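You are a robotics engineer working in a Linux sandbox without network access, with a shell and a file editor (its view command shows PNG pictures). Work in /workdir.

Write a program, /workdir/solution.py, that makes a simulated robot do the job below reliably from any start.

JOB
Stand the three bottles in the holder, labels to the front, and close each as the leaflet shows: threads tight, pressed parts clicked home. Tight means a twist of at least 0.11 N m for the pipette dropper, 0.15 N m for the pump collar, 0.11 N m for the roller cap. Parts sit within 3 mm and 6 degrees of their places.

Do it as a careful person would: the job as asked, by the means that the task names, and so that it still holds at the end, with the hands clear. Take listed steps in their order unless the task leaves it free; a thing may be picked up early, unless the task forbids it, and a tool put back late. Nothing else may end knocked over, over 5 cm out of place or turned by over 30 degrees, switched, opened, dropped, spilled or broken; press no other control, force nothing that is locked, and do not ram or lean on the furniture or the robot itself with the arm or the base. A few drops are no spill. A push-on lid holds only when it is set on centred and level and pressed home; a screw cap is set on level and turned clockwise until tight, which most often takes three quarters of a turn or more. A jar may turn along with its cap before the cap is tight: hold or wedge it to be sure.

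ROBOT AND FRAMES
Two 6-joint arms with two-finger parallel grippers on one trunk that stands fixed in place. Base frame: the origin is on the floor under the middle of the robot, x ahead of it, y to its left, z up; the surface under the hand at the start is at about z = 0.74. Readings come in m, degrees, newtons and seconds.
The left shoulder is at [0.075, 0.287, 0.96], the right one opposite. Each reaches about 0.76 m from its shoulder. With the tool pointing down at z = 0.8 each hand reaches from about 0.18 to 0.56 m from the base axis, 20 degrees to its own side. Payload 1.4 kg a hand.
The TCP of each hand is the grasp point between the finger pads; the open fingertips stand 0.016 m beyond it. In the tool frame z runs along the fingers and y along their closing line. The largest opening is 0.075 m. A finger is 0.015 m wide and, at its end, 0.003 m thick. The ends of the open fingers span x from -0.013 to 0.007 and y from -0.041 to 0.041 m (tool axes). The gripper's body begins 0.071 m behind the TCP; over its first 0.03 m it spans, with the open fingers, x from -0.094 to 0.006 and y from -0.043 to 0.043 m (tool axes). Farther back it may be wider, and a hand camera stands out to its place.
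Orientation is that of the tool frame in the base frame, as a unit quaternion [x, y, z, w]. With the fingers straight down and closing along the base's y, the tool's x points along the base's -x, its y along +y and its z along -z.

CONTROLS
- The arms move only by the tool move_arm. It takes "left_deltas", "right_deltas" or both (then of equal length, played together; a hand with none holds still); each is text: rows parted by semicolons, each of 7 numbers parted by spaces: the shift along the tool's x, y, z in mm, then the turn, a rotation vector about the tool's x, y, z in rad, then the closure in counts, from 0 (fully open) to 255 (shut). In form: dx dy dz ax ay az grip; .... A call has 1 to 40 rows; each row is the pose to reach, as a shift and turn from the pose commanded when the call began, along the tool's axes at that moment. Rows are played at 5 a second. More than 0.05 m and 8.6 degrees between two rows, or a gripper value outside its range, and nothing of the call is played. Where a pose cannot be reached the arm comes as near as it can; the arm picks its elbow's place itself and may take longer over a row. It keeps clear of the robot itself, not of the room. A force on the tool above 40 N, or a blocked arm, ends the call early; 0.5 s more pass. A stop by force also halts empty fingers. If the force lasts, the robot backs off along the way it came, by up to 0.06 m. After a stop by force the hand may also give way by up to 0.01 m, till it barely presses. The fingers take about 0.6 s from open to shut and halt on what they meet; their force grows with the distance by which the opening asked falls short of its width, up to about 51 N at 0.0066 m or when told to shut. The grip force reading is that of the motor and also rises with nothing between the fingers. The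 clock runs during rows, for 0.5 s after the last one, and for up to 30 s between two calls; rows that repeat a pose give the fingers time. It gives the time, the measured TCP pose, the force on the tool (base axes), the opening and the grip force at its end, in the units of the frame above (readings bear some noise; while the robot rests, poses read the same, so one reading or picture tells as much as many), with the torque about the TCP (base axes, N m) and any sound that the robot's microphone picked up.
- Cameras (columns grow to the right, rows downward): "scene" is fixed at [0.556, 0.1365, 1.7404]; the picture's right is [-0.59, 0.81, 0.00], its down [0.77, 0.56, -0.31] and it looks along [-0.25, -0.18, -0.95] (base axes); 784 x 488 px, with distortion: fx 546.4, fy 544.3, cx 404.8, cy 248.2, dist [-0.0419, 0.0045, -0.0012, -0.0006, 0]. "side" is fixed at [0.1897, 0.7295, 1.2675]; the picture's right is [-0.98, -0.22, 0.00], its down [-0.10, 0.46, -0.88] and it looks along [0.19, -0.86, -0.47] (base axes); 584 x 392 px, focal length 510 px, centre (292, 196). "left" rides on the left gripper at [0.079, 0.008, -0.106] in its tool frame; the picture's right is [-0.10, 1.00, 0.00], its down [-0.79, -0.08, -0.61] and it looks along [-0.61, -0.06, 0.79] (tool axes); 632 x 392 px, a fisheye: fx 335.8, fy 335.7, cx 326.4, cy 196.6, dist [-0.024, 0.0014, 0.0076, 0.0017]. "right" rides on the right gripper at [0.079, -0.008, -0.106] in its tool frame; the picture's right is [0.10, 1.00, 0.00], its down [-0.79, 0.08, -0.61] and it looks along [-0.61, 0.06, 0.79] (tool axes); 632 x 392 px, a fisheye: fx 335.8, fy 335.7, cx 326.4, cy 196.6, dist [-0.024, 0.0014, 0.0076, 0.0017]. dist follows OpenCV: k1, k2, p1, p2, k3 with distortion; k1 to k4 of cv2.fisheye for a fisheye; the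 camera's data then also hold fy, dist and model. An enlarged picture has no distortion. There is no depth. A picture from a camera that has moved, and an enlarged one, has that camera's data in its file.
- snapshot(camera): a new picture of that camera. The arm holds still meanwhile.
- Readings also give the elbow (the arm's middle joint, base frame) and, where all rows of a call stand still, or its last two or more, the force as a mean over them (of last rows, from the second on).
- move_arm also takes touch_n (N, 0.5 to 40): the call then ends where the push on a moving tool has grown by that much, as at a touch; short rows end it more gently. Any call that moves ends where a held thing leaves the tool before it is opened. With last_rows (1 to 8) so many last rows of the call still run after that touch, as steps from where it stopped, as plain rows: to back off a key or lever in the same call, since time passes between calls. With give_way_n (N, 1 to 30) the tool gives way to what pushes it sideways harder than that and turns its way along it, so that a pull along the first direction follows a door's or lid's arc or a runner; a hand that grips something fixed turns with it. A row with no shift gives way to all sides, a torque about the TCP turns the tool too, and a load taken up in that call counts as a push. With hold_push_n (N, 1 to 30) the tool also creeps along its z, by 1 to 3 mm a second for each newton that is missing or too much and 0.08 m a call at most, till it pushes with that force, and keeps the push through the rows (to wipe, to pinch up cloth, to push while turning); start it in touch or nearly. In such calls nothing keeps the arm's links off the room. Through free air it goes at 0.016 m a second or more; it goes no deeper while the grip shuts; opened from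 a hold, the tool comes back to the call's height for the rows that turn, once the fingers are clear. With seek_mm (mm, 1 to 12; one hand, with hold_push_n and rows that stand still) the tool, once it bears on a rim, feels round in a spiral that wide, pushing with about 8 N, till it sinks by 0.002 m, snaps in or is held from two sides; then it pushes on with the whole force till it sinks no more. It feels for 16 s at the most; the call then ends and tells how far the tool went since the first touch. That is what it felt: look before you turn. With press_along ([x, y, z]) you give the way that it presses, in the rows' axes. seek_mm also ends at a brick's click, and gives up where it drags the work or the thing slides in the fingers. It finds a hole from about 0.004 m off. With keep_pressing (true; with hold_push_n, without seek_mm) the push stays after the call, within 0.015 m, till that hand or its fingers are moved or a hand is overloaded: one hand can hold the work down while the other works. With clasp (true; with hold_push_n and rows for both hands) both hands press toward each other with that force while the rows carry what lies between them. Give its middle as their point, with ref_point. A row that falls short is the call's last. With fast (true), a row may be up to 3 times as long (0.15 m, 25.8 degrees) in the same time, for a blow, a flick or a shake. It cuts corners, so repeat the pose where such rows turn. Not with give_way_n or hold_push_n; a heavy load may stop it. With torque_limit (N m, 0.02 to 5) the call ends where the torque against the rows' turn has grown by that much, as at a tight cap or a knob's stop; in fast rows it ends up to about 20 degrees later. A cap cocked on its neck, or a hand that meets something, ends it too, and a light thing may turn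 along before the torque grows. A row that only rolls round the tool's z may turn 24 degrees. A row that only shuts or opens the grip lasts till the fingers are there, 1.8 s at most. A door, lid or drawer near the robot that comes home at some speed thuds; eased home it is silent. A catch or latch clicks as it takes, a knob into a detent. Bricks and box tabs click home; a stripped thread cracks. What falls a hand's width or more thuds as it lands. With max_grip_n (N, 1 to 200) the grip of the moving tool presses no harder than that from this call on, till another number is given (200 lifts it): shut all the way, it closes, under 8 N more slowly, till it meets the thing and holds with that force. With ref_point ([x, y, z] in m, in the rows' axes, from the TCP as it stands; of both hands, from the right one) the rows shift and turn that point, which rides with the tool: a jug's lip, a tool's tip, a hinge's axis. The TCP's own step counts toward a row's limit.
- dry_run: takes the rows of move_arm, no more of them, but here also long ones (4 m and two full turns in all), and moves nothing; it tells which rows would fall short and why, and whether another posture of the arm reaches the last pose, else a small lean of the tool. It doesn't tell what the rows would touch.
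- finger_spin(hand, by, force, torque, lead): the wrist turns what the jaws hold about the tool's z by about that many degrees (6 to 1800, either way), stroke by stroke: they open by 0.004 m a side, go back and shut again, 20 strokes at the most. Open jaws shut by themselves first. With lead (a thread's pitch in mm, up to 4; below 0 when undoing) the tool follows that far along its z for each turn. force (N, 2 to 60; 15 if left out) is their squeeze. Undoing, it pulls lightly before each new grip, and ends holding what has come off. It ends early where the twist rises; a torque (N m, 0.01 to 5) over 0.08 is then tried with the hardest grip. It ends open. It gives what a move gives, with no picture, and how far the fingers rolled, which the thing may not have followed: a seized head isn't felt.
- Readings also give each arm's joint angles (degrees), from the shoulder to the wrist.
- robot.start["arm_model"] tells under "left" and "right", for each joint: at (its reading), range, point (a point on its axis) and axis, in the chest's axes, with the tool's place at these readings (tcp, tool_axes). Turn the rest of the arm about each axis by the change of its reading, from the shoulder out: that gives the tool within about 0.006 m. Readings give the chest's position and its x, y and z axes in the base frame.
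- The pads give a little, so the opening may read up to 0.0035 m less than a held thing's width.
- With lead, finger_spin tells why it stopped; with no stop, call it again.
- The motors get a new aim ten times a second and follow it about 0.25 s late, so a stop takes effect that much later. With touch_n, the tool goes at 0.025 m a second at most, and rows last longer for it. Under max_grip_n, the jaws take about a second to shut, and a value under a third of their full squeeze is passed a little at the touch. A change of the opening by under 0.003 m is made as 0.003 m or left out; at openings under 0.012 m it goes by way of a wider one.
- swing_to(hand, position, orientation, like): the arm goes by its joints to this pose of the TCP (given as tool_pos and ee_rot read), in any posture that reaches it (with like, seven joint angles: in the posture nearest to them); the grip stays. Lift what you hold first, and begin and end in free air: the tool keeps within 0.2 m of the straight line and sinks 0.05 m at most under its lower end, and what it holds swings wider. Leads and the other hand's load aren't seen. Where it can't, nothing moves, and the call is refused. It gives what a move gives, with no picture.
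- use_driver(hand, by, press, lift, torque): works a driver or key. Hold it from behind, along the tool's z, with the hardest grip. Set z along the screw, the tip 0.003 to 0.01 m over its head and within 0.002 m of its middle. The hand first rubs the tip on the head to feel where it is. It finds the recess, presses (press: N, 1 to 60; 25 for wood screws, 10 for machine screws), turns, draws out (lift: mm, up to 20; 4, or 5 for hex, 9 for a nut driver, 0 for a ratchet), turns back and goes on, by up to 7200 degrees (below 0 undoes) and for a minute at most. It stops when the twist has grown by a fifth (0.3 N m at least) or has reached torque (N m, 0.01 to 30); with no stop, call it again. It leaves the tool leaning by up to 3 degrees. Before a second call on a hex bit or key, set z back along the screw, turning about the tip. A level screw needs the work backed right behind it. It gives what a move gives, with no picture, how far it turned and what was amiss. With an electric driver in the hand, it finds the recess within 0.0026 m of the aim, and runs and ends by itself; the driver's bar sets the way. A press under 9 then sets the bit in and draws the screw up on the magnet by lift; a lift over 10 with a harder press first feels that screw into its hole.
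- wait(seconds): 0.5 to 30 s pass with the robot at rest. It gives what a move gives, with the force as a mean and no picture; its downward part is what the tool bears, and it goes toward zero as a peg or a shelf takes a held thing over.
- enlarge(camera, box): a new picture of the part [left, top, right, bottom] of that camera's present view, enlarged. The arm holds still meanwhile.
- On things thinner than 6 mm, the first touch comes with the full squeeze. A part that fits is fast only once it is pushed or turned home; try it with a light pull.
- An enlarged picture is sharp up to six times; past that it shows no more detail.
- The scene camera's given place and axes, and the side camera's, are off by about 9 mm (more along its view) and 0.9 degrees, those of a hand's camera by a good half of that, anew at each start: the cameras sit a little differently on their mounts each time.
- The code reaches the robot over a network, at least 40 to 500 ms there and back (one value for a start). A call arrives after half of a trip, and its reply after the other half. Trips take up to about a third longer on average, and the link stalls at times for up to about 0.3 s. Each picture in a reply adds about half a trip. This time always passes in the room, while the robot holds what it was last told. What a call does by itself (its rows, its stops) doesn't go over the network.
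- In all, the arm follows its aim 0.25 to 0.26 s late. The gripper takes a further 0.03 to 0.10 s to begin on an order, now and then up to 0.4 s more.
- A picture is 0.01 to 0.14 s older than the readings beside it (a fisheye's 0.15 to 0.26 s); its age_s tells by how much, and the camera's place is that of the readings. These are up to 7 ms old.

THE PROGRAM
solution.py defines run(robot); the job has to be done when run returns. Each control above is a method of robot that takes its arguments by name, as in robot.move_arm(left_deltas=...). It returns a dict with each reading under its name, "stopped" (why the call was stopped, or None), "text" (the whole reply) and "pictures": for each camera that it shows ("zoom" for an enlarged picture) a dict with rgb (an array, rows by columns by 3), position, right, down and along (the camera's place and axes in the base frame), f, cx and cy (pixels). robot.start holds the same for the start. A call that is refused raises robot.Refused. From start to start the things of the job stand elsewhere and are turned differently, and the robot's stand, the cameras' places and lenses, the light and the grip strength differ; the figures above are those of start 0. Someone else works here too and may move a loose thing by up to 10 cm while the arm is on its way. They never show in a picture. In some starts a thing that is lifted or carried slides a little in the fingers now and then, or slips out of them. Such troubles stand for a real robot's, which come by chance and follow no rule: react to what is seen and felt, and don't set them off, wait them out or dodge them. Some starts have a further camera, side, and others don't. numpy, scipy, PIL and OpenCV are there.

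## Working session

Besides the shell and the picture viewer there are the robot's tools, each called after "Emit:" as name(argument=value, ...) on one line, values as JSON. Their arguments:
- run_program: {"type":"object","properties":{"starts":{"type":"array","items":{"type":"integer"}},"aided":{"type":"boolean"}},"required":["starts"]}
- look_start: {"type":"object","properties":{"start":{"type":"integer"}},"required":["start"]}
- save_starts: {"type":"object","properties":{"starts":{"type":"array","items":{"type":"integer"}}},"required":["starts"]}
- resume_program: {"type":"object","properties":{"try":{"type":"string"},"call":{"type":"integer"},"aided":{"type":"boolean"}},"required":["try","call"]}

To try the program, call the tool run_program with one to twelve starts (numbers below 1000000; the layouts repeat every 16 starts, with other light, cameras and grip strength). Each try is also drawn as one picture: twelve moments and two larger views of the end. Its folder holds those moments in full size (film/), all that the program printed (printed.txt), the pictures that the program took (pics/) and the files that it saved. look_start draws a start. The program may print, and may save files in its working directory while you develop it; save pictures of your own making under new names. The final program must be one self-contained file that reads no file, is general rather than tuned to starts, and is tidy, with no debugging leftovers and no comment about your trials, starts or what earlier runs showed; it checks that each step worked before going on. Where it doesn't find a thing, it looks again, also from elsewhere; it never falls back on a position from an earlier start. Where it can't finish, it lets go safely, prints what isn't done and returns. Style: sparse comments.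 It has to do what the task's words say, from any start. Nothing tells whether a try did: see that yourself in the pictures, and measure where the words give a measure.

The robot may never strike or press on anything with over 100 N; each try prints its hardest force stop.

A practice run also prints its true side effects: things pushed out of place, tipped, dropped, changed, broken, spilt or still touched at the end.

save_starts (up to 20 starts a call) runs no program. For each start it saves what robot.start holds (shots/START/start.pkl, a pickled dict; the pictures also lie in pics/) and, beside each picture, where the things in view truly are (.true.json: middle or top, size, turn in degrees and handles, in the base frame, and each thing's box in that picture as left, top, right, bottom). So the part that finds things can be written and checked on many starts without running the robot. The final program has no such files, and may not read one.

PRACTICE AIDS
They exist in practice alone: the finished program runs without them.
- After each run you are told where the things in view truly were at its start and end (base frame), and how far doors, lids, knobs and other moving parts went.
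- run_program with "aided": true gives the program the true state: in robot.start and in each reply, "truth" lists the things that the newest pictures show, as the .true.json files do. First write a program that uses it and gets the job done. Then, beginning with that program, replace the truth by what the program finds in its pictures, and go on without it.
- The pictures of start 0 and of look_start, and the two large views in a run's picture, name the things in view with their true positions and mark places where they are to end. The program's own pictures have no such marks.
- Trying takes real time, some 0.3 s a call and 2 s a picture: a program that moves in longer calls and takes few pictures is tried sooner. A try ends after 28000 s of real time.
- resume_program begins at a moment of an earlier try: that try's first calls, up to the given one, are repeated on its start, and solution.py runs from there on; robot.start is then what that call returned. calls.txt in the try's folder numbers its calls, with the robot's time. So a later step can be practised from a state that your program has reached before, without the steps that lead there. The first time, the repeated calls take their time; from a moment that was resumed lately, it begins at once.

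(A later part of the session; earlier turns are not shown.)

```bash
cd /workdir && cat src/g_plan.py src/k_job.py
```

```text
# ---------------------------------------------------------------- planning

SPINS = np.arange(36) * 10 * DEG
LEANS = np.array([-36, -30, -24, -17, -9, 0, 8, 15, 22, 28, 34, 40, 46]) * DEG
BANKS = np.array([0, -16, 16, -30, 30]) * DEG

# The hand as boxes (x from, x to, y from, y to, z from, z to), with y to either side; a finger's y counts from its pad.
FINGER_BOXES = np.array([[-9, 6, 0, 3.5, 11, TIP], [-14, 6, 0, 4.5, 6, 11], [-23, 6, 0, 6.5, -4, 6],
                         [-32, 6, 0, 9, -14, -4], [-48, 7, 0, 16, -30, -14], [-70, 8, 0, 26, -55, -30]], float)
BODY_BOXES = np.array([[-100, 12, 0, 62, -135, -52], [-92, 4, 0, 48, -240, -135],
                       [60, 112, 0, 30, -142, -90], [0, 70, 0, 22, -150, -105]], float)
CORNERS = np.array([[x, y, z] for x in (0, 1) for y in (2, 3) for z in (4, 5)])


def hand_boxes(opening):
    return np.vstack([FINGER_BOXES + np.array([0, 0, 1, 1, 0, 0]) * opening / 2, BODY_BOXES])


def hand_corners(T, opening):
    corners = hand_boxes(opening)[:, CORNERS]
    return apply(T, np.concatenate([corners, corners * [1, -1, 1]], 1))


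class Room:
    """What a hand has to keep clear of: the things, the table, and the leaflet that leans back behind the things."""

    def __init__(self, things, without=()):
        resting = [t for t in things if t.known and not isinstance(t.parent.parent, Joints)]
        self.points = np.vstack([t.points() for t in resting if t not in without] + [np.zeros((1, 3))])
        self.tree = cKDTree(self.points)
        self.backs = np.array([[*t.centre()[:2], apply(t.pose(), t.hull)[:, 0].max()] for t in resting] + [[0, 0, 0]])
        self.least_back = min([back for t, back in zip(resting, self.backs[:, 2]) if t.name in FIXTURES] + [700])
        corners = [apply(t.pose(), t.hull)[:, :2] for t in resting if t.name in FIXTURES] or [np.eye(3, 2)]
        self.fence = cv2.convexHull(np.vstack(corners).astype(np.float32))

    def within(self, point):
        """How far a point lies inside the piece of table that holder and trays span; beyond it other things may stand."""
        return cv2.pointPolygonTest(self.fence, (float(point[0]), float(point[1])), True)

    def leaflet_gap(self, P):
        near = np.linalg.norm(self.backs[:, :2] - P[0, :2], axis=1) < 150
        foot = self.backs[near, 2].max(initial=self.least_back) + 25
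        return (foot + 0.36 * (P[:, 2] - TABLE) - P[:, 0]).min()

    def blinds(self, arm, T):
        """Whether something would stand between the hand's camera and its fingers."""
        line = np.linspace(arm.mount[:3, 3], [0, 0, TIP - 6], 22)[:-3]
        return self.tree.query(apply(T, line))[0].min() < 5

    def clearance(self, T, opening):
        """The least gap round the hand, and the height of its body over the table."""
        boxes, corners = hand_boxes(opening), hand_corners(T, opening)
        P = apply(inv(T), self.points[self.points[:, 2] > corners[..., 2].min() - 9])
        P[:, 1] = np.abs(P[:, 1])
        P = P[(P[:, 1] < 72) & (np.abs(P[:, 0] - 6) < 116) & (P[:, 2] < 26), None]
        outside = np.maximum(boxes[:, ::2] - P, P - boxes[:, 1::2])
        gaps = np.linalg.norm(np.maximum(outside, 0), axis=2) + np.minimum(outside.max(2), 0)
        tips, body = corners[:4, :, 2].min() - TABLE, corners[4:, :, 2].min() - TABLE
        return min(gaps.min(initial=20), tips + 2, body - 9, self.leaflet_gap(corners.reshape(-1, 3))), body


class Grasp:
    """An arm's hold on a part, with the hand's spin about the upright, its lean and its bank."""

    def __init__(self, arm, part, hold, spin, lean, bank=0.0):
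        self.arm, self.part, self.hold, self.spin, self.lean, self.bank = arm, part, hold, spin, lean, bank

    def tool(self, turn=0.0):
        return self.hold.tool(self.part.pose(), self.spin + turn, self.lean, self.bank)

    def pad(self):
        return self.hold.pad(self.part.pose())


def trunk_gap(T):
    """How far the gripper's housing stays from the stand that carries the shoulders."""
    x, y, z = hand_corners(T, 0)[len(FINGER_BOXES):].reshape(-1, 3).T
    return np.sqrt((x - 44) ** 2 + np.maximum(np.abs(y) - 403, 0) ** 2 + np.maximum(z - 815, 0) ** 2).min() - 130


def strain(arm, T):
    """What it costs the arm to take a pose; without end if it can't."""
    q = arm.solve(T)
    room = -1 if q is None else arm.chain.room(q) / DEG
    gap = trunk_gap(T) if room >= 0.5 and T[0, 3] < 420 else np.inf
    if room < 0.5 or gap < 0:
        return np.inf
    near_end = 0.1 * max(0, 13 - room) + 6 * max(0, 3.5 - room) + 0.01 * max(0, 25 - gap) ** 2
    stretch = np.interp(q[2] / DEG, [-62, -44, -30], [3.5, 0.5, 0])
    return near_end + stretch + 0.25 * q[5] ** 2 + 0.3 * q[4] ** 2


def posture_cost(arm, room, T, opening, lift):
    cost = strain(arm, T)
    if np.isfinite(cost):
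        cost = max(cost, strain(arm, raised(T, lift)))
    if np.isfinite(cost):
        gap, body = room.clearance(T, opening)
        cost += np.inf if gap < -3 else 0.06 * max(0, 9 - gap) ** 2 + 8 * max(0, 1.5 - gap)
        cost += 0.0008 * max(0, 60 - body) ** 2
    return cost


def lean_cost(lean):
    return ((lean - 12 * DEG) / (17 * DEG)) ** 2


def spin_costs(arm, room, T, hold, lean, lift, spins=SPINS):
    return np.array([posture_cost(arm, room, hold.tool(T, spin, lean), hold.opening, lift) for spin in spins])


def seating_costs(arm, room, seat, hold, in_hand, turns):
    """What it costs to bring a part to its seat at each turn about its axis, and at what height it is let go.
    Held from the side, it may go in part way only."""
    highest = max(seat.rest, seat.entry - np.clip(0.6 * seat.entry, 4, 26))
    rises = np.linspace(seat.rest, highest, 2 + int((highest - seat.rest) / 15)) if hold.side else np.zeros(1)
    costs = np.array([[posture_cost(arm, room, seat.pose(rise, turn) @ inv(in_hand), hold.opening, seat.clear + 22 - rise)
                       + 0.08 * rise for turn in turns] for rise in rises])
    return costs.min(0), rises[costs.argmin(0)]


def seat_turns(seat, hold):
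    return SPINS if not seat.keyed else SPINS[::9] if hold.side else SPINS[:1]


def lift_for(part):
    return 14 + (max(0, part.parent.top() - part.bottom()) if isinstance(part.parent, Thing) else 0)


def rested(part, hold, spot, turn=0.0):
    """The part's pose when it is put down level, the way up that it is held, with its hold over the spot."""
    heading = bearing(part.pose()[:3, 2 if hold.side else 0]) + turn
    T = pose(R=rot_z(heading) @ rot([0, hold.side * np.pi / 2, 0]))
    return shifted(T, spot - [*hold.pad(T)[:2], apply(T, part.hull)[:, 2].min()])


def free_turns(room, part, hold, spot):
    return np.array([room.tree.query(apply(rested(part, hold, spot, a), part.skin[::5]))[0].min() > 9 for a in SPINS])


def taking_cost(room, grasp):
    """What it costs to take a part so. A lying part is taken with a bank where that is much easier."""
    arm, hold, part = grasp.arm, grasp.hold, grasp.part
    options = []
    for bank in BANKS if hold.side else BANKS[:1]:
        T = hold.tool(part.pose(), grasp.spin, grasp.lean, bank)
        cost = posture_cost(arm, room, T, hold.opening, lift_for(part)) + 16 * abs(bank)
        options.append((cost + 5 * (np.isfinite(cost) and room.blinds(arm, T)), bank))
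    cost, grasp.bank = min(options)
    return cost + 2.5 * sum(g.arm is arm and g.hold is hold and abs(g.lean - grasp.lean) < 0.1 for g in part.setbacks)


def standing_costs(arm, room, hold, in_hand, spots):
    """The least cost of standing a bottle on its foot from a side hold, and its pose there. It may be let go
    a little short of upright, and rocks the rest of the way."""
    best = np.inf, None
    spots = [spot for spot in spots if np.linalg.norm((room.points - spot)[:, :2], axis=1).min() > 30]
    for tilt in (0, 9 * DEG) if in_hand[2, 2] < -0.3 else ():
        leaning = pose(14 * tilt * UP, rot(tilt * unit(np.cross(UP, in_hand[2, :3]))))
        for T in (pose(spot, rot_z(turn)) @ leaning for spot in spots for turn in SPINS):
            tool = T @ inv(in_hand)
            cost = posture_cost(arm, room, tool, hold.opening, 25) + 9 * tilt
            if cost < best[0]:
                cost += np.clip(-room.within(apply(tool, [0, 0, -130])) / 15, 0, 6)
                best = min(best, (cost, T), key=lambda option: option[0])
    return best


def plan_carry(cell, part, without=(), aside=False):
    """The cost, the grasp to take a part with, and where to put it down if it doesn't go straight to its seat."""
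    room, seat, spots = cell.room(part, *without), cell.seats[part.name], cell.spots(part, not aside)
    T = part.pose() if stands(part.pose()) else unrolled(part.pose())
    ways = [(arm, hold, lean) for arm in cell.arms for hold in part.holds() for lean in LEANS if hold.side or lean > -0.2]
    here, there = np.full((2, len(ways), len(SPINS)), np.inf)
    fallen, grasps, stood = part.name in BOTTLES and not stands(T), {}, {}
    for i, (arm, hold, lean) in enumerate(ways):
        for s in np.arange(len(SPINS))[hold.spins]:
            grasps[i, s] = Grasp(arm, part, hold, SPINS[s], lean)
            here[i, s] = taking_cost(room, grasps[i, s])
            in_hand = inv(hold.tool(T, SPINS[s], lean)) @ T
            if fallen:
                there[i, s], stood[i, s] = standing_costs(arm, room, hold, in_hand, spots[not aside:])
            elif not (seat.base.home or seat.base is cell.holder):
                there[i, s] = 0
            elif s == 0 or hold.side or seat.keyed:
                there[i, s] = seating_costs(arm, room, seat, hold, in_hand, seat_turns(seat, hold))[0].min()
            else:
                there[i, s] = there[i, 0]
        for costs in (here, there):
            costs[i] += (hold.cost + lean_cost(lean) * (0.3 if hold.side else 1)) / 2
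    direct = here + there + (np.inf if aside and not fallen else 0)
    best = direct.min(), direct.argmin(), None
    dbg('PLAN direct', part.name, best[0], 'here', here.min(), 'there', there.min())  #D
    relay = best[0] > 4 + here.min() + there.min() and (part.name != "pump" or not stands(T))
    for spot in spots if relay else ():
        free = {hold: free_turns(room, part, hold, spot) for hold in part.holds()}
        middle = np.full(here.shape, np.inf)
        for i, (arm, hold, lean) in enumerate(ways):
            if free[hold].any() and np.isfinite(min(here[i].min(), there[i].min())):
                middle[i] = spin_costs(arm, room, rested(part, hold, spot), hold, lean, 14) + lean_cost(lean) / 2
        allowed = np.array([np.where(free[hold], 0, np.inf) for _, hold, _ in ways])
        for k in range(len(SPINS)):
            first, second = (ends + np.roll(middle, -k, 1) for ends in (here + allowed[:, k, None], there))
            cost = first.min() + second.min() + 4 + 3 * (not cell.in_tray(spot))
            if cost < best[0]:
                best = cost, first.argmin(), (spot, SPINS[k])
    cost, (way, s), via = best[0], divmod(best[1], len(SPINS)), best[2]
    arm, hold, lean = ways[way]  #D
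    dbg('PLAN', part.name, cost, arm.side, 'h', hold.height, 'lean', round(lean / DEG), 'spin', round(SPINS[s] / DEG), 'bank', round(grasps[way, s].bank / DEG), 'via', via and (via[0], round(via[1] / DEG)))  #D
    return cost, grasps[way, s], rested(part, ways[way][1], *via) if via else stood.get((way, s))


def plan_leg(cell, part):
    """The next carry on a part's way to its seat. That may be to set aside a neighbour that is in the way."""
    cost, *leg = plan_carry(cell, part)
    mine = cKDTree(part.points())
    for other in cell.things.values():
        gap = mine.query(other.points())[0].min() if other.loose() and other is not part else np.inf
        leans_on = gap < 3.5 and not stands(other.pose()) and other.centre()[2] > part.centre()[2]
        if leans_on or (gap < 20 and cost > 14 and plan_carry(cell, part, [other])[0] < cost - 10):
            price, *aside = plan_carry(cell, other, aside=True)
            if price < cost + 25 * leans_on:
                return aside
    if not np.isfinite(cost):
        raise Stuck("no arm can take the %s to its place" % part.name)
    return leg


def plan_strokes(cell, part, most):
    """A grasp from above, and the sweep that turns the part farthest from there at little strain, up to most."""
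    room, hold, best = cell.room(part), HOLDS[part.name][0], (np.inf,)
    for arm in cell.arms:
        for lean in LEANS[LEANS >= 0]:
            costs = np.full(len(SPINS), np.inf)
            costs[hold.spins] = spin_costs(arm, room, part.pose(), hold, lean, 30, SPINS[hold.spins])
            for n in range(4, 1 + round(most / SPINS[1])) if most else [0]:
                cost = np.max([np.roll(costs, k) for k in range(n + 1)], 0) + lean_cost(lean) + 40 / (n + 1)
                if cost.min() < best[0]:
                    best = cost.min(), Grasp(arm, part, hold, SPINS[cost.argmin()], lean), n * SPINS[1]
    if len(best) == 1:
        raise Failed("no arm can fasten the %s" % part.name)
    dbg('STROKES', part.name, best[0], best[1].arm.side, np.array([best[1].lean, best[1].spin, best[2]]) / DEG)  #D
    return best[1:]
# ---------------------------------------------------------------- the job

def advance(cell, part):
    """Does the next step that the part needs."""
    seat = cell.seats[part.name]
    look_for_missed(cell)
    if part.name in CLOSURES and not part.known and part.last_seen is None:
        uncover(cell, part)
    for thing in (cell.holder, seat.base, part):
        find(cell, thing)
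    if len(part.faces) > 1 and stands(part.pose()):
        find_label(cell, part)
    if not seat.has(part):
        grasp, spot = plan_leg(cell, part)
        pick(cell, grasp)
        MARK('held ' + grasp.part.name)  #D
        if spot is not None:
            return put_down(cell, grasp.arm, spot)
        set_in(cell, grasp.arm, seat)
        if part.name in PRESSED and not grasp.hold.side:
            press(cell, grasp.arm, seat)
        leave_in(cell, grasp.arm, seat)
    elif part.name in SCREWED:
        screw(cell, part, seat)
    else:
        grasp, _ = plan_strokes(cell, part, 0)
        cell.clicked = False
        take_hold(cell, grasp)
        if part.name in PRESSED:
            press(cell, grasp.arm, seat)
        else:
            bear_down(grasp.arm, seat.offset(part)[2], 6, 3)
        leave_in(cell, grasp.arm, seat)
    part.home = is_home(cell, part)
    if part.home:
        seat.assume_height(part, 0, 0.2)


def uncover(cell, part):
    """A part that hasn't shown yet may be under one that lies on its side; that one is set aside."""
    for other in cell.known():
        if other.loose() and not stands(other.pose()):
            part.last_seen = np.r_[other.centre()[:2], TABLE]
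            cost, grasp, spot = plan_carry(cell, other, aside=True)
            if np.isfinite(cost):
                pick(cell, grasp)
                return put_down(cell, grasp.arm, spot)


def is_home(cell, part):
    seat = cell.seats[part.name]
    needs_fastening = part.name in PRESSED or part.name in SCREWED
    return part.known and seat.has(part) and seat.offset(part)[2] < 3 and (part.fastened or not needs_fastening)


def recover(cell):
    """After a step that failed: puts down what a hand still holds, opens it and draws it up."""
    cell.call("wait", seconds=0.5)
    for arm in cell.arms:
        part = arm.held
        if part and abs(arm.width + 1 - arm.grasp.hold.width) < 5:
            seat = cell.seats[part.name]
            if norm(seat.offset(part)[:2]) < 4 and seat.offset(part)[2] < max(seat.caught, seat.entry - 2):
                leave_in(cell, arm, seat)
            elif not (part.name == "pump" and stands(part.pose()) and hang_in_rack(cell, arm)):
                put_down(cell, arm, safe_spot(cell, arm), anyhow=True)
        elif part:
            arm.grasp = None
            part.lose()
        if arm.opening < arm.width + 1:
            let_go(arm, min(WIDEST, max(arm.width + 13, 30)))
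        arm.follow(arm.steps(arm.q, cell.lifted(arm, arm.q, TABLE + 140), 12))


def hang_in_rack(cell, arm):
    """The pump can't stand on its tube."""
    seat = Seat(cell.things["rack"], ON_RACK["pump"][0][:3, 3], *CLOSURES["pump"][2:])
    with suppress(Failed):
        set_in(cell, arm, seat)
        leave_in(cell, arm, seat)
    return not arm.held


def safe_spot(cell, arm):
    part, hold = arm.held, arm.grasp.hold
    room, options = cell.room(part), []
    for spot in cell.spots(part, False) + [np.r_[part.centre()[:2] - [90, 0], TABLE]]:
        for turn in SPINS[free_turns(room, part, hold, spot)][::2]:
            T = rested(part, hold, spot, turn)
            options.append((posture_cost(arm, room, T @ inv(part.local), hold.opening, 25), T))
    if not options:
        raise Failed("there is no room to put the %s down" % part.name)
    return min(options, key=lambda option: option[0])[1]


def attempt(cell, step, *arguments):
    """Runs a step; if it fails, gets the hands free and returns the trouble."""
    try:
        step(cell, *arguments)
    except Failed as trouble:
        dbg('TROUBLE', trouble)  #D
        for _ in range(3):
            with suppress(Failed):
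                recover(cell)
                break
        return trouble


def comes_after(name):
    """The parts that have to be home before this one goes on."""
    if name in BOTTLES:
        return []
    bottle, order = CLOSURES[name][0], list(CLOSURES)
    return [bottle] + [other for other in order[:order.index(name)] if CLOSURES[other][0] == bottle]


def work(cell, patience, troubles):
    """Keeps doing the next step of the first part that isn't home and can go on. One that is stuck waits a step."""
    stuck = []
    while True:
        ready = [name for name in patience if patience[name] > 0 and not cell.things[name].home
                 and all(cell.things[other].home for other in comes_after(name))]
        if not ready:
            return
        name = min(ready, key=stuck.count)
        MARK(name)  #D
        trouble = attempt(cell, advance, cell.things[name])
        patience[name] -= np.inf if isinstance(trouble, Lost) else 2 if trouble else 1
        stuck = stuck + [name] * isinstance(trouble, Stuck) if trouble else []
        if trouble:
            troubles[name] = trouble


def inspect(cell):
    """Looks once more at the bottles and what tops them, from a second side where the first leaves a doubt."""
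    tops = {bottle: cell.things[name] for name, (bottle, *_) in CLOSURES.items() if cell.things[name].home}
    unsure = list(tops.values())
    for turn, arm in ((turn, arm) for turn in (0, 0.8, -0.8) for arm in cell.arms):
        if unsure and lookout(cell, arm, raised(cell.holder.pose(), 70)[:3, 3], turn, 260, 28 * DEG):
            cell.look(arm, cell.holder.place(), 260, cell.holder)
            unsure = [part for part in unsure if not (
                all(cell.look(arm, part.centre(), part.span + 60, part.parent, part)) and is_home(cell, part))]
    for part in unsure:
        part.lose()


def run(robot):
    cell = Cell(robot)
    patience, troubles = dict.fromkeys([*BOTTLES, *CLOSURES], 18), {}
    attempt(cell, survey)
    work(cell, patience, troubles)
    attempt(cell, inspect)
    work(cell, patience, troubles)
    for arm in cell.arms:
        attempt(cell, Cell.park, arm)
    for name in patience:
        if not cell.things[name].home:
            print("Not done: the %s (%s)." % (name, troubles.get(name, "it didn't get home")))
```

```bash
cd /workdir && cat src/c_vision.py src/d_belief.py
```

```text
# ---------------------------------------------------------------- seeing

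RAY_STEPS = np.cumsum(0.4 * 1.075 ** np.arange(48))


class Fit:
    """A pose in the camera's frame, what the picture tells of it, and the share of its edges that were found,
    in all and on its weakest side."""

    def __init__(self, T, info, hits, outward):
        self.T, self.info, self.count = T, info, len(hits)
        self.support = float(hits.sum() / max(self.count, 1))
        sides = np.arange(8) * np.pi / 4
        weights = np.maximum(outward @ [np.cos(sides), np.sin(sides)], 0) ** 6
        shares = (hits @ weights + 0.3) / (weights.sum(0) + 1)
        self.weakest = float(shares[weights.sum(0) > 2].min(initial=self.support))


class View:
    """An undistorted picture. Poses that its methods take are in the camera's frame."""

    def __init__(self, rgb, f, centre):
        self.rgb, self.f, self.centre = np.asarray(rgb, np.float32), f, centre
        self.size = np.array(self.rgb.shape[1::-1])
        self.maps = {}
        self.soft = cv2.GaussianBlur(self.rgb, (0, 0), 1.0)
        self.gx = cv2.Sobel(self.soft, cv2.CV_32F, 1, 0, scale=0.125)
        self.gy = cv2.Sobel(self.soft, cv2.CV_32F, 0, 1, scale=0.125)
        self.slope = np.sqrt((self.gx ** 2 + self.gy ** 2).sum(2))
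        self.grain = max(0.35, float(np.percentile(self.slope[::4, ::4], 40)))

    def reduced(self, k):
        """The picture k times smaller, in which only strong edges count."""
        if k > 1 and -k not in self.maps:
            w, h = self.size // k
            rgb = self.rgb[:h * k, :w * k].reshape(h, k, w, k, 3).mean((1, 3))
            small = View(rgb, self.f / k, (self.centre + 0.5) / k - 0.5)
            small.grain = max(small.grain, 0.005 * float(np.percentile(rgb, 80)))
            self.maps[-k] = small
        return self.maps.get(-k, self)

    def project(self, P):
        return P[..., :2] / np.maximum(P[..., 2:], 1.0) * self.f + self.centre

    def on_level(self, camera, uv, z):
        d = np.c_[(uv - self.centre) / self.f, np.ones(len(uv))] @ camera[:3, :3].T
        return camera[:3, 3] + d * (z - camera[2, 3]) / np.minimum(d[:, 2:], -1e-6)

    def shows(self, uv, border=4):
        return ((uv > border) & (uv < self.size - 1 - border)).all(-1)

    def sample(self, image, uv):
        uv = np.asarray(uv, np.float32)
        flat = uv.reshape(len(uv), -1, 2)
        got = cv2.remap(image, flat[..., 0], flat[..., 1], cv2.INTER_LINEAR, borderMode=cv2.BORDER_REPLICATE)
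        return got.reshape(uv.shape[:-1] + image.shape[2:])

    def hidden(self, P, blockers):
        hit, rays = np.zeros(len(P), bool), unit(P)
        for solid, T in blockers:
            middle, radius = bounds(solid)
            ahead = ((P - apply(T, middle)) * rays).sum(1)
            near = (np.linalg.norm(np.cross(rays, apply(T, middle)), axis=1) < radius) & (ahead > -radius) & ~hit
            if near.any():
                ahead = ahead[near, None]
                steps = np.where(ahead > radius, ahead + np.linspace(-radius, radius, len(RAY_STEPS)), RAY_STEPS)
                hit[near] = solid.inside(apply(inv(T), P[near, None] - rays[near, None] * steps[..., None])).any(1)
        return hit

    def visible_edges(self, solid, T, blockers=(), gap=5.0, whole=False):
        P, t = solid.edges(inv(T)[:3, 3], gap * norm(T[:3, 3]) / self.f)
        Q = apply(T, P)
        keep = (self.shows(self.project(Q)) | whole) & (Q[:, 2] > 20)
        keep &= np.linalg.norm(np.cross(unit(Q), t @ T[:3, :3].T), axis=1) > 0.25
        keep[keep] = ~self.hidden(Q[keep], [(solid, T), *blockers])
        return P[keep], t[keep]

    def outline(self, P, t, T):
        Q = apply(T, P)
        uv = self.project(Q)
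        along = unit(self.project(Q + 0.05 * t @ T[:3, :3].T) - uv)
        return Q, uv, np.c_[-along[:, 1], along[:, 0]]

    def nearest_edges(self, uv, n, reach):
        """Along each normal: the offset of the likeliest edge, and how clear that edge is."""
        s = np.arange(-reach - 1, reach + 1.01, 0.5)
        at = uv[:, None] + s[:, None] * n[:, None]
        side = np.c_[n[:, 1], -n[:, 0]][:, None]
        gx = sum(self.sample(self.gx, at + k * side) for k in (-1.5, 0, 1.5)) / 3
        gy = sum(self.sample(self.gy, at + k * side) for k in (-1.5, 0, 1.5)) / 3
        nx, ny = n[:, 0, None, None], n[:, 1, None, None]
        across = np.linalg.norm(gx * nx + gy * ny, axis=2)
        askew = np.linalg.norm(gy * nx - gx * ny, axis=2)
        a, b, c = across[:, :-4], across[:, 2:-2], across[:, 4:]
        peak = (b >= across[:, 1:-3]) & (b > across[:, 3:-1]) & (askew[:, 2:-2] < 0.5 * b)
        clear = np.where(peak, b ** 2 / (b ** 2 + (3 * self.grain) ** 2), 0)
        best = (clear * b ** 0.25 * np.exp(-0.7 * (s[2:-2] / reach) ** 2)).argmax(1)
        rows = np.arange(len(uv))
        a, b, c = a[rows, best], b[rows, best], c[rows, best]
        shift = np.clip(0.5 * (c - a) / np.maximum(2 * b - a - c, 1e-6), -0.6, 0.6)
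        return s[2:-2][best] + shift, clear[rows, best]

    def refine(self, solid, T, prior, mean=None, blockers=(), reach=6.0, gap=4.0):
        """Moves the solid until its edges lie on those of the picture."""
        mean = T if mean is None else mean
        for k, r in enumerate(np.r_[np.geomspace(reach, 2.0, 6), 2.0]):
            if k % 3 == 0:
                P, t = self.visible_edges(solid, T, blockers, gap)
            if len(P) < 8:
                return Fit(T, np.zeros((6, 6)), np.zeros(0), np.zeros((0, 2)))
            Q, uv, n = self.outline(P, t, T)
            off, clear = self.nearest_edges(uv, n, r)
            g = np.c_[n, -(n * Q[:, :2]).sum(1) / Q[:, 2]] * self.f / Q[:, 2:] @ T[:3, :3]
            J = np.c_[g, np.cross(P, g)]
            pull, x = twist(inv(T) @ mean), np.zeros(6)
            for scale in (r / 2, r / 3, r / 4):
                w = clear / (1 + ((off - J @ x) / scale) ** 2) ** 2 * min(1.0, 40 / len(P)) / (0.15 * r) ** 2
                info = J.T @ (w[:, None] * J)
                x = np.linalg.solve(info + prior, J.T @ (w * off) + prior @ pull)
            T = T @ from_twist(x)
        outward = n * np.sign(((uv - uv.mean(0)) * n).sum(1))[:, None]
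        near = np.clip(0.2 * self.f / Q[:, 2], 0.8, 1.3)
        return Fit(T, info, clear * np.exp(-0.5 * ((off - J @ x) / near) ** 2), outward)

    def edge_maps(self, slack):
        """For each of twelve directions: how clear an edge lies within slack pixels."""
        if slack not in self.maps:
            xx, xy, yy = (self.gx ** 2).sum(2), (self.gx * self.gy).sum(2), (self.gy ** 2).sum(2)
            total = xx + yy + 1e-6
            clear = total / (total + (4 * self.grain) ** 2 + 0.5 * cv2.GaussianBlur(total, (0, 0), 2.5))
            disc = cv2.getStructuringElement(cv2.MORPH_ELLIPSE, (2 * slack + 1,) * 2)
            maps = []
            for a in np.arange(12) * np.pi / 12:
                c, s = np.float32(np.cos(a)), np.float32(np.sin(a))
                share = np.square(np.square(np.square((xx * c * c + 2 * xy * c * s + yy * s * s) / total)))
                m = cv2.GaussianBlur(cv2.dilate(clear * share, disc), (0, 0), 0.5 * slack + 0.3)
                m[[0, -1]] = m[:, [0, -1]] = 0.15
                maps.append(m)
            self.maps[slack] = np.array(maps)
        return self.maps[slack]

    def match(self, solid, T, shifts, slack, blockers=(), most=120, whole=False):
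        """How well the solid's edges agree with the picture for each of many shifts of it."""
        P, t = self.visible_edges(solid, T, blockers, max(4.0, 4 * bounds(solid)[1] * self.f / norm(T[:3, 3]) / most), whole)
        if len(P) < 8:
            return np.zeros(len(shifts))
        some = np.unique(np.linspace(0, len(P) - 1, most).astype(int))
        Q, _, n = self.outline(P[some], t[some], T)
        which = np.round(np.arctan2(n[:, 1], n[:, 0]) * 12 / np.pi).astype(int) % 12
        uv = np.clip(self.project(Q + shifts[:, None]) + 0.5, 0, self.size - 1).astype(int)
        return self.edge_maps(slack)[which, uv[..., 1], uv[..., 0]].mean(1)

    def search(self, solid, T, cov, blockers=(), tries=3):
        """Fits the solid at the places that match best among those that the covariance allows."""
        middle, radius = bounds(solid)
        centre = apply(T, middle)
        ray, pixel = unit(centre), centre[2] / self.f
        side = unit(np.cross([0, 1, 0], ray))
        axes = np.array([side, np.cross(ray, side), ray])
        A = axes @ T[:3, :3] @ adjoint(pose(-middle))[:3]
        S = A @ cov @ A.T
        slope = np.linalg.solve(S[:2, :2], S[:2, 2])
        within = 3.5 * np.sqrt(np.diag(S)[:2]) + 2.0
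        slack = int(np.clip(round(within.max() / pixel / 25), 1, 4))
        step = max(1.5 * slack * pixel, within.max() / 30)
        deep = step * norm(centre) / radius
        grid = np.stack(np.meshgrid(*(np.arange(-int(w / s), int(w / s) + 1) * s for w, s in (
            (within[0], step), (within[1], step), (3 * np.sqrt(S[2, 2] - slope @ S[:2, 2]), deep)))), -1)
        grid[..., 2] += grid[..., :2] @ slope
        shifts = grid.reshape(-1, 3) @ axes
        values, ways = np.linalg.eigh(cov[3:, 3:] * ([[1, 1, 0], [1, 1, 0], [0, 0, 0]] if isinstance(solid, Lathe) else 1))
        turns = [np.zeros(3)]
        for sigma, way in zip(np.sqrt(values[1:]), ways.T[1:]):
            n = min(2, int(sigma * radius / pixel / (3 + 2 * slack)))
            turns = [v + way * k * 2 * sigma / (n + 0.5) for v in turns for k in range(-n, n + 1)]
        starts = [T @ turned(np.eye(4), v, middle) for v in turns]
        score = np.array([self.match(solid, start, shifts, slack, blockers).reshape(grid.shape[:3]) for start in starts])
        tops = np.flatnonzero((score == ndimage.maximum_filter(score, (1, 3, 3, 3))) & (score >= 0.85 * score.max()))
        tops = tops[np.argsort(-score.ravel()[tops])[:tries]]
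        prior = np.linalg.inv(2 * cov)
        fits = [self.refine(solid, shifted(starts[i // len(shifts)], shifts[i % len(shifts)]), prior, T, blockers, 4.0 + slack)
                for i in tops]
        return max(fits, key=lambda fit: fit.support)


def as_view(picture):
    return View(picture["rgb"], float(picture["f"]), np.array([picture["cx"], picture["cy"]]) - 0.5)


def camera_pose(picture):
    axes = np.array([picture["right"], picture["down"], picture["along"]], float).T
    return pose(np.array(picture["position"], float) * 1000, Rotation.from_matrix(axes).as_matrix())
# ---------------------------------------------------------------- keeping track

def doubt(xy, z, tilt, yaw):
    """The covariance of a pose in its own frame, from millimetres and degrees."""
    return np.diag(np.array([xy, xy, z, tilt * DEG, tilt * DEG, yaw * DEG]) ** 2)


def about(T, point, cov):
    """A covariance that is given in the room's axes at a point, as one of the pose T."""
    A = adjoint(inv(T) @ pose(point))
    return A @ cov @ A.T


class Belief:
    """One Kalman filter over the poses of the arms, their cameras and the things."""

    def __init__(self):
        self.frames = []
        self.cov = np.zeros((0, 0))
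        self.room = Frame(self, None, np.eye(4), np.zeros((6, 6)))

    def add(self, frame, cov):
        self.frames.append(frame)
        self.cov = block_diag(self.cov, cov)
        return slice(len(self.cov) - len(cov), len(self.cov))

    def relative(self, a, b):
        """The pose of b in a, its derivative by the state, and its covariance."""
        T = b.pose()
        H = adjoint(inv(T)) @ (b.jacobian() - a.jacobian())
        return inv(a.pose()) @ T, H, H @ self.cov @ H.T

    def update(self, H, info, pull):
        gain = self.cov @ H.T @ np.linalg.inv(np.eye(len(H)) + info @ H @ self.cov @ H.T)
        self.cov = self.cov - gain @ info @ H @ self.cov
        self.cov = (self.cov + self.cov.T) / 2
        step = gain @ pull
        for frame in self.frames:
            frame.correct(step[frame.at])

    def assume(self, H, residual, sigma):
        info = np.diag(1 / np.square(sigma))
        self.update(H, info, info @ residual)


class Frame:
    """An uncertain pose that rides on a parent."""

    def __init__(self, belief, parent, local, cov):
        self.belief, self.parent, self.local = belief, parent, local
        self.at = belief.add(self, cov)

    def pose(self):
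        return self.local if self.parent is None else self.parent.pose() @ self.local

    def place(self):
        return self.pose()[:3, 3]

    def jacobian(self):
        J = np.zeros((6, len(self.belief.cov))) if self.parent is None else self.parent.jacobian()
        J[:, self.at] += adjoint(self.pose())
        return J

    def correct(self, step):
        self.local = self.local @ from_twist(step)

    def loosen(self, cov):
        self.belief.cov[self.at, self.at] += cov

    def put(self, parent, local, cov):
        self.parent, self.local = parent, local
        self.belief.cov[self.at] = self.belief.cov[:, self.at] = 0
        self.loosen(cov)

    def attach(self, parent):
        """Changes the parent and keeps all that is known."""
        self.local, H, _ = self.belief.relative(parent, self)
        self.parent = parent
        A = np.eye(len(self.belief.cov))
        A[self.at] = H
        self.belief.cov = A @ self.belief.cov @ A.T

    def rename_axes(self, R):
        self.local, A = self.local @ pose(R=R), np.eye(len(self.belief.cov))
        A[self.at, self.at] = adjoint(pose(R=R.T))
        self.belief.cov = A @ self.belief.cov @ A.T


class Size:
    """By what share something looks bigger than its solid. One picture can't tell that from its being nearer."""

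    def __init__(self, belief, sigma):
        self.share = 0.0
        self.at = belief.add(self, np.array([[sigma ** 2]]))

    def correct(self, step):
        self.share += step[0]


class Joints(Frame):
    """An arm's end. Each joint is read off by a lasting error, by one that wanders with the posture, and by its play."""

    ERRORS = np.array([[1.2, 1.2, 1.2, 2.0, 2.0, 2.0],
                       [0.08, 0.12, 0.12, 0.3, 0.35, 0.25],
                       [0.15, 0.03, 0.03, 0.45, 0.4, 0.3]]) * DEG
    JOLT = np.diag((ERRORS * [[0], [2.5], [2]]).ravel() ** 2)

    def __init__(self, belief, chain, q):
        self.chain, self.q, self.errors = chain, q, np.zeros((3, 6))
        self.foot = Frame(belief, belief.room, pose(chain.base), doubt(2, 3, 0.3, 0.3))
        super().__init__(belief, self.foot, None, np.diag(self.ERRORS.ravel() ** 2))

    def origin(self):
        return self.foot.pose() @ pose(-self.chain.base)

    def offsets(self):
        """The errors that will still hold after a move."""
        return self.errors[:2].sum(0)

    def pose(self):
        return self.origin() @ self.chain.fk(self.q + self.errors.sum(0))

    def jacobian(self):
        _, points, axes = self.chain.frames(self.q + self.errors.sum(0))
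        J = self.foot.jacobian()
        J[:, self.at] = np.tile(adjoint(self.origin()) @ np.c_[np.cross(points, axes), axes].T, 3)
        return J

    def correct(self, step):
        self.errors = self.errors + step.reshape(3, 6)

    def forget(self, wandering, play, scale=1.0):
        """Keeps these shares of what is known of the two errors that change."""
        keep, cov = np.r_[np.ones(6), np.full(6, wandering), play], self.belief.cov
        cov[self.at] *= keep[:, None]
        cov[:, self.at] *= keep
        self.loosen(np.diag((1 - keep ** 2) * (scale * self.ERRORS.ravel()) ** 2))
        self.errors = self.errors * keep.reshape(3, 6)

    def moved_to(self, q):
        self.forget(np.exp(-norm(q - self.q) / 0.7), np.abs(q - self.q) < 0.3 * DEG)
        self.q = q


class Sighting:
    """What a picture shows of a solid where its frame is thought to be. Slips are frames that may have moved
    unseen, each with a covariance."""

    def __init__(self, view, camera, frame, solid, blockers=(), slips=()):
        self.frame, self.slips, self.support, self.surprise = frame, slips, 0.0, 0.0
        T, H, _ = frame.belief.relative(camera, frame)
        H[:3, frame.size.at] += inv(T)[:3, 3:]
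        T[:3, 3] /= 1 + frame.size.share
        cov = H @ frame.belief.cov @ H.T + doubt(0.1, 0.1, 0.1, 0.1)
        cov += sum(H[:, slipped.at] @ slip @ H[:, slipped.at].T for slipped, slip in slips)
        middle, radius = bounds(solid)
        centre = apply(T, middle)
        if centre[2] < 30 or not view.shows(view.project(centre), -radius * view.f / centre[2] / 2):
            return
        self.fit = fit = view.search(solid, T, cov, blockers)
        ray, pixel = unit(centre) @ T[:3, :3], centre[2] / view.f
        floor = doubt(0.2 * pixel, 0.2 * pixel, *[np.hypot(0.25 * pixel / radius / DEG, 0.08)] * 2)
        floor[:3, :3] += np.outer(ray, ray) * (norm(centre) * (0.25 * pixel / radius + 0.0008)) ** 2
        A, prior = adjoint(pose(middle)), np.linalg.inv(cov)
        soften = np.linalg.inv(np.eye(6) + fit.info @ A @ floor @ A.T)
        info, pull = soften @ fit.info, soften @ (fit.info + prior / 2) @ twist(inv(T) @ fit.T)
        step = np.linalg.solve(prior + info, pull)
        self.surprise, self.lesson = np.sqrt(step @ prior @ step), (H, info, pull)
        if fit.count >= (45 if slips else 15) and self.surprise < 7:
            self.support = fit.support
        self.note = ('  fit', getattr(frame, 'name', 'fingers'), 'SLIP' * bool(slips), 'sup %.2f weak %.2f n %d surprise %.1f' % (fit.support, fit.weakest, fit.count, self.surprise), np.r_[step[:3], step[3:] / DEG], 'size %.1f%%' % (100 * frame.size.share))  #D
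        self.drawn = [solid, fit.T, False, blockers]; DBG['draw'].append(self.drawn)  #D

    def learn(self):
        self.drawn[2] = True; dbg(*self.note)  #D
        for slipped, slip in self.slips:
            slipped.loosen(slip)
        self.frame.belief.update(*self.lesson)
```

```bash
cd /workdir && cat src/f_arm.py; cat exp/drop.py exp/m3.py exp/off.py; cat tools/ed.py tools/mk.py
```

```text
# ---------------------------------------------------------------- the arms

# Half the width of each joint's dead band, and each joint's stiffness in N mm per radian.
FRICTION = np.array([0.35, 1.2, 1.0, 0.8, 0.6, 0.65]) * DEG
STIFFNESS = np.array([80.0, 80.0, 80.0, 10.0, 10.0, 10.0]) * 1000
LEAD = np.array([0.35, 1.45, 0.95, 1.0, 0.7, 0.65]) * DEG
SAG = np.array([0, 0.2, 0.2, 0, 0, 0]) * DEG
BOTTLE_WEIGHT = 0.9
SHOULDER_ONLY = np.eye(6)[1]
WRIST, WRIST_AND_SHOULDER, ALL_BUT_ENDS = [3, 4], [1, 3, 4], [1, 2, 3, 4]
WIDEST = 75.0


class Arm:
    """One arm. Its moves are lists of joint angles, as read; the belief says where those truly put the hand."""

    def __init__(self, cell, side, start):
        self.cell, self.side = cell, side
        self.chain = Chain(start["arm_model"][side], np.array(start["chest position"]))
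        self.lens = start["pictures"][side]
        self.joints = Joints(cell.belief, self.chain, self.angles(start))
        self.mount = inv(self.chain.fk(self.q)) @ camera_pose(self.lens)
        self.tool = Frame(cell.belief, self.joints, np.eye(4), doubt(0.5, 0.7, 0.3, 0.3))
        self.tool.size = Size(cell.belief, 0.004)
        self.camera = Frame(cell.belief, self.tool, self.mount, doubt(4.5, 6.5, 0.7, 0.7))
        self.width = start[side + "_width"] * 1000
        self.opening = WIDEST
        self.aim = None
        self.drift = np.zeros(6)
        self.grasp = None
        self.knows_fingers = False

    @property
    def q(self):
        return self.joints.q

    @property
    def held(self):
        return self.grasp and self.grasp.part

    def angles(self, reply):
        """The joint readings, sharpened by the tool's reading."""
        q = self.chain.joints(reply[self.side + "_joint angles"])
        T, J = self.chain.fk(q), self.chain.jacobian(q)
        R = Rotation.from_quat(reply[self.side + "_ee_rot"]).as_matrix()
        off = np.r_[np.array(reply[self.side + "_tool_pos"]) * 1000 - T[:3, 3], rotvec(R @ T[:3, :3].T)]
        JW = J.T / np.repeat([0.07, 0.0008], 3) ** 2
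        return q + np.linalg.solve(JW @ J + np.eye(6) / (0.035 * DEG) ** 2, JW @ off)

    def note(self, reply):
        self.joints.moved_to(self.angles(reply))
        self.width = reply[self.side + "_width"] * 1000
        self.squeeze = reply[self.side + "_finger_force"]  #D
        self.force = np.array(reply[self.side + "_force"], float)
        self.torque = np.array(reply[self.side + "_wrist_torque"], float)

    def solve(self, T):
        """The joint readings at which the tool is truly at T."""
        q = self.chain.ik(inv(self.joints.origin()) @ T @ inv(self.tool.local))
        return None if q is None else q - self.joints.offsets()

    def reach(self, T):
        q = self.solve(T)
        if q is None or self.chain.room(q) < -6 * DEG:
            raise Failed("the %s arm can't reach" % self.side)
        return q

    def tool_at(self, q):
        return self.joints.origin() @ self.chain.fk(q + self.joints.offsets()) @ self.tool.local

    def take_aim(self):
        """Rows count from the pose last commanded, which is unknown at the start and after a stop of either arm."""
        T = self.chain.fk(self.q)
        self.aim = self.q
        with suppress(Failed):
            self.cell.call("swing_to", hand=self.side, position=list(T[:3, 3] / 1000),
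                           orientation=list(Rotation.from_matrix(T[:3, :3]).as_quat()))

    def play(self, aims, openings=None, **options):
        """Sends the motors through the aims, a row each, with more rows where a step is too long."""
        if self.aim is None:
            self.take_aim()
        rows, last = [], self.aim
        for q, opening in zip(aims, openings or [self.opening] * len(aims)):
            q = np.clip(q, self.chain.low + 0.2 * DEG, self.chain.high - 0.2 * DEG)
            step = twist(inv(self.chain.fk(last)) @ self.chain.fk(q))
            n = int(max(norm(step[:3]) / 47, norm(step[3:]) / (8.2 * DEG)) / (3 if options.get("fast") else 1)) + 1
            rows += [(last + (q - last) * (i + 1) / n, opening) for i in range(n)]
            last = q
        for first in range(0, len(rows), 40):
            back, text = inv(self.chain.fk(self.aim)), []
            for q, self.opening in rows[first:first + 40]:
                closure = round(255 * (1 - self.opening / WIDEST))
                text.append("%.3f %.3f %.3f %.6f %.6f %.6f %d" % (*twist(back @ self.chain.fk(q)), closure))
            self.aim = q
            reply = self.cell.call("move_arm", **{self.side + "_deltas": "; ".join(text)}, **options)
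            dump('move', (self.side, np.array([r[0] for r in rows[first:first + 40]]), self.q, self.force, self.torque, self.width, options, reply['stopped']))  #D
            if reply["stopped"] or "out of reach" in reply["text"]:
                for arm in self.cell.arms:
                    arm.aim = None
                raise Failed("the %s arm was stopped: %s" % (self.side, reply["stopped"] or "out of reach"))

    def aim_for(self, q, push=0.0):
        """The aim that holds the joints at q, with what the hand carries, and makes the tool push down so."""
        weight = BOTTLE_WEIGHT if self.held and self.held.name in BOTTLES else 0.0
        return q - SAG + self.chain.jacobian(q)[2] * (weight - push) / STIFFNESS

    def led(self, path, push=0.0):
        """Aims that run ahead of each moving joint by its friction."""
        at, aim, aims = self.q, self.q, []
        for q in path:
            moves = np.abs(q - at) > 0.15 * DEG
            aim = np.where(moves, q + LEAD * np.sign(q - at), aim)
            at = np.where(moves, q, at)
            aims.append(self.aim_for(aim, push))
        return aims

    def follow(self, path):
        aims, self.drift = self.led(path), np.zeros(6)
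        if aims:
            self.play(aims + aims[-1:])

    def settle(self, q, joints):
        """Rocks some joints about q less and less, so that they stop amid their dead bands; the others stay."""
        rocked = np.isin(np.arange(6), joints)
        rocking = rocked * FRICTION * [0, 1, -1, -1, 1, 0]
        sizes = np.linspace(3.2, 1.05, 14) if joints == WRIST else np.linspace(3.8, 1.3, 20)
        middle = self.aim_for(np.where(rocked, q, self.q)) - self.drift
        self.play([middle + size * (-1) ** i * rocking for i, size in enumerate([*sizes, 0, 0])], fast=True)
        self.joints.forget(1.0, np.array([0, 1, 1, 0, 0, 1]), 0.4)
        shaken = rocked if joints == WRIST else np.isin(np.arange(6), ALL_BUT_ENDS)
        self.drift += 0.5 * np.clip(self.q - q, -0.7 * DEG, 0.7 * DEG) * shaken
        dbg('  settle', joints, (self.q - q) / DEG)  #D

    def nudged(self, point, target, free):
        """Joint angles that bring a point of the tool to the target, or to its height, by some joints only."""
        q = self.q.copy()
        for _ in range(4):
            at = apply(self.tool_at(q), point)
            J = np.array([apply(self.tool_at(q + 1e-4 * np.eye(6)[j]), point) - at for j in free]).T / 1e-4
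            q[free] += np.linalg.lstsq(J[-len(free):], (target - at)[-len(free):], rcond=0.02)[0]
        return q

    def steps(self, a, b, step):
        """Joint angles evenly between two postures."""
        x = twist(inv(self.chain.fk(a)) @ self.chain.fk(b))
        n = int(max(norm(x[:3]) / step, norm(x[3:]) / (7.5 * DEG)) + 0.9)
        return [a + (b - a) * (i + 1) / n for i in range(n)]

    def line(self, T, step=12.0):
        """Joint angles along the straight way to T."""
        A = self.tool.pose()
        x = twist(inv(A) @ T)
        n = int(max(norm(x[:3]) / step, norm(x[3:]) / (6 * DEG))) + 1
        return [self.reach(between(A, T, (i + 1) / n)) for i in range(n)]

    def picture(self, point, span):
        """An enlarged picture that is about span wide at the point."""
        x, y, z = apply(inv(self.camera.pose()), point)
        size = np.array(self.lens["rgb"].shape[1::-1])
        angle = np.arctan2(np.hypot(x, y), z)
        bent = angle * (1 + np.polyval([*self.lens["dist"][::-1], 0], angle ** 2))
        middle = self.lens["f"] * bent * unit([x, y]) + [self.lens["cx"], self.lens["cy"]]
        share = np.clip(2 * self.lens["f"] * np.arctan(span / 2 / norm([x, y, z])) / size[0], 1 / 6, 0.75)
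        half = size * share / 2
        middle = np.clip(middle, [half[0], 8], size - [half[0], 8])
        half[1] = min(half[1], middle[1], size[1] - middle[1])
        box = [int(v) for v in (*(middle - half), *(middle + half))]
        for _ in range(2):
            picture = self.cell.call("enlarge", camera=self.side, box=box)["pictures"]["zoom"]
            if norm((camera_pose(picture) - self.chain.fk(self.q) @ self.mount)[:3, 3]) < 2.2:
                break
            dbg('  STILL MOVING', (camera_pose(picture) - self.chain.fk(self.q) @ self.mount)[:3, 3])  #D
            self.cell.call("wait", seconds=0.5)
        return as_view(picture)
class Enough(Exception): pass
_attempt=attempt
def attempt(cell,step,*a):
    t=_attempt(cell,step,*a)
    if t:
        DBG['troubles']=DBG.get('troubles',0)+1;print('[%d]'%DBG['calls'],t)
        if DBG['troubles']>=MAXTROUBLE: raise Enough()
    return t
def run(robot):
    c=begin(robot);DBG['keep']=KEEP
    P={n:18 for n in(*BOTTLES,*CLOSURES) if ONLY is None or n in ONLY};tr={}
    todo=[('survey',lambda:attempt(c,survey))]*(not RESUME)+[('work',lambda:work(c,P,tr)),('inspect',lambda:attempt(c,inspect)),('work2',lambda:work(c,P,tr))]
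    steps(c,*todo,('park',lambda:[c.park(a) for a in c.arms]))
    print('not home',[n for n in P if not c.things[n].home],'t=%.0f'%DBG.get('clock',0))
KEEP=True
ONLY=None
MAXTROUBLE=8

DROPS=list(BOTTLES)
ONLY=list(BOTTLES)
MAXTROUBLE=12
_play=Arm.play
_travel=Cell.travel
def travel(self,arm,goal,opening=None):
    p=arm.held
    if p and p.name in DROPS and not(RESUME and 0):
        DROPS.remove(p.name);k=int(np.random.default_rng(int(abs(arm.q).sum()*1e5)).integers(4,9))
        def play(aims,openings=None,**o):
            del arm.play
            n=min(k,len(aims)-2);_play(arm,aims[:n+1],[0]*(n-1)+[arm.width+8]*2);_play(arm,[aims[n]]*3,[0]*3)
            raise Failed('dropped %s in row %d'%(p.name,n))
        arm.play=play
    _travel(self,arm,goal,opening)
Cell.travel=travel
class Enough(Exception): pass
_attempt=attempt
def attempt(cell,step,*a):
    t=_attempt(cell,step,*a)
    if t:
        DBG['troubles']=DBG.get('troubles',0)+1;print('[%d]'%DBG['calls'],t)
        if DBG['troubles']>=MAXTROUBLE: raise Enough()
    return t
def run(robot):
    c=begin(robot);DBG['keep']=KEEP
    P={n:18 for n in(*BOTTLES,*CLOSURES) if ONLY is None or n in ONLY};tr={}
    todo=[('survey',lambda:attempt(c,survey))]*(not RESUME)+[('work',lambda:work(c,P,tr)),('inspect',lambda:attempt(c,inspect)),('work2',lambda:work(c,P,tr))]
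    steps(c,*todo,('park',lambda:[c.park(a) for a in c.arms]))
    print('not home',[n for n in P if not c.things[n].home],'t=%.0f'%DBG.get('clock',0))
KEEP=True
ONLY=None
MAXTROUBLE=8
import sys; sys.path.insert(0,'/workdir')
from tools.lib import *
import os,json,time
SRC=sorted(glob.glob('/workdir/src/*.py'))
for f in SRC: exec(compile(open(f).read(),f,'exec'),globals())
exec(open('/workdir/exp/dev.py').read().split("def MARK")[0])
out=[]
def dbg(*a): out.append(' '.join('%.2f'%x if isinstance(x,(float,np.floating)) else str(x) for x in a))
def dump(*a): pass
def MARK(*a): pass
RUNS=['16','17.0','17.3','17.20','17.5','17.23','17.8','17.28','17.9','17.26']
def start_of(r):
    s=[x for k,c,x in load(r) if k=='start'][0]
    for p in s['pictures'].values(): p['rgb']=np.zeros((392,632,3),np.uint8)
    return s
def cell_at(r,p):
    class R: start=start_of(r)
    c=Cell(R);restore(c,pickle.loads(zlib.decompress(p['state'])));return c
def view_of(p,arm):
    return as_view(dict(p,rgb=p['rgb']))
def sub(f,a,b,n=1):
    f='/workdir/'+f;s=open(f).read();assert s.count(a)>=1,(f,a);open(f,'w').write(s.replace(a,b) if n==0 else s.replace(a,b,n))
def cut(f,a,b,new):
    f='/workdir/'+f;s=open(f).read();i=s.index(a);j=s.index(b,i+1) if b else len(s);open(f,'w').write(s[:i]+new+s[j:])
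import sys,glob,base64
sys.path.insert(0,'/workdir')
from tools.lib import *
# mk.py main.py [run tag]  -> dev solution.py (optionally resumed from a mark)
main=sys.argv[1];res=''
if len(sys.argv)>2:
    L=load(sys.argv[2]);st=[x for k,c,x in L if k=='start'][0];c,x=[(c,x) for k,c,x in L if k=='mark' and (x[0]==sys.argv[3] or str(c)==sys.argv[3])][-1]
    res=base64.b64encode(pickle.dumps((c,st,x[1]))).decode();n=len(open(rd(sys.argv[2])+'/calls.txt').read().strip().split('\n'));last=max(c for k,c,x in L)
    print('resume',rd(sys.argv[2]),'call',n-last+c)
txt='\n\n'.join(open(f).read() for f in sorted(glob.glob('/workdir/src/*.py'))+['/workdir/exp/dev.py',main])+'\nRESUME=%r\n'%res
compile(txt,'solution.py','exec');open('/workdir/solution.py','w').write(txt)
```

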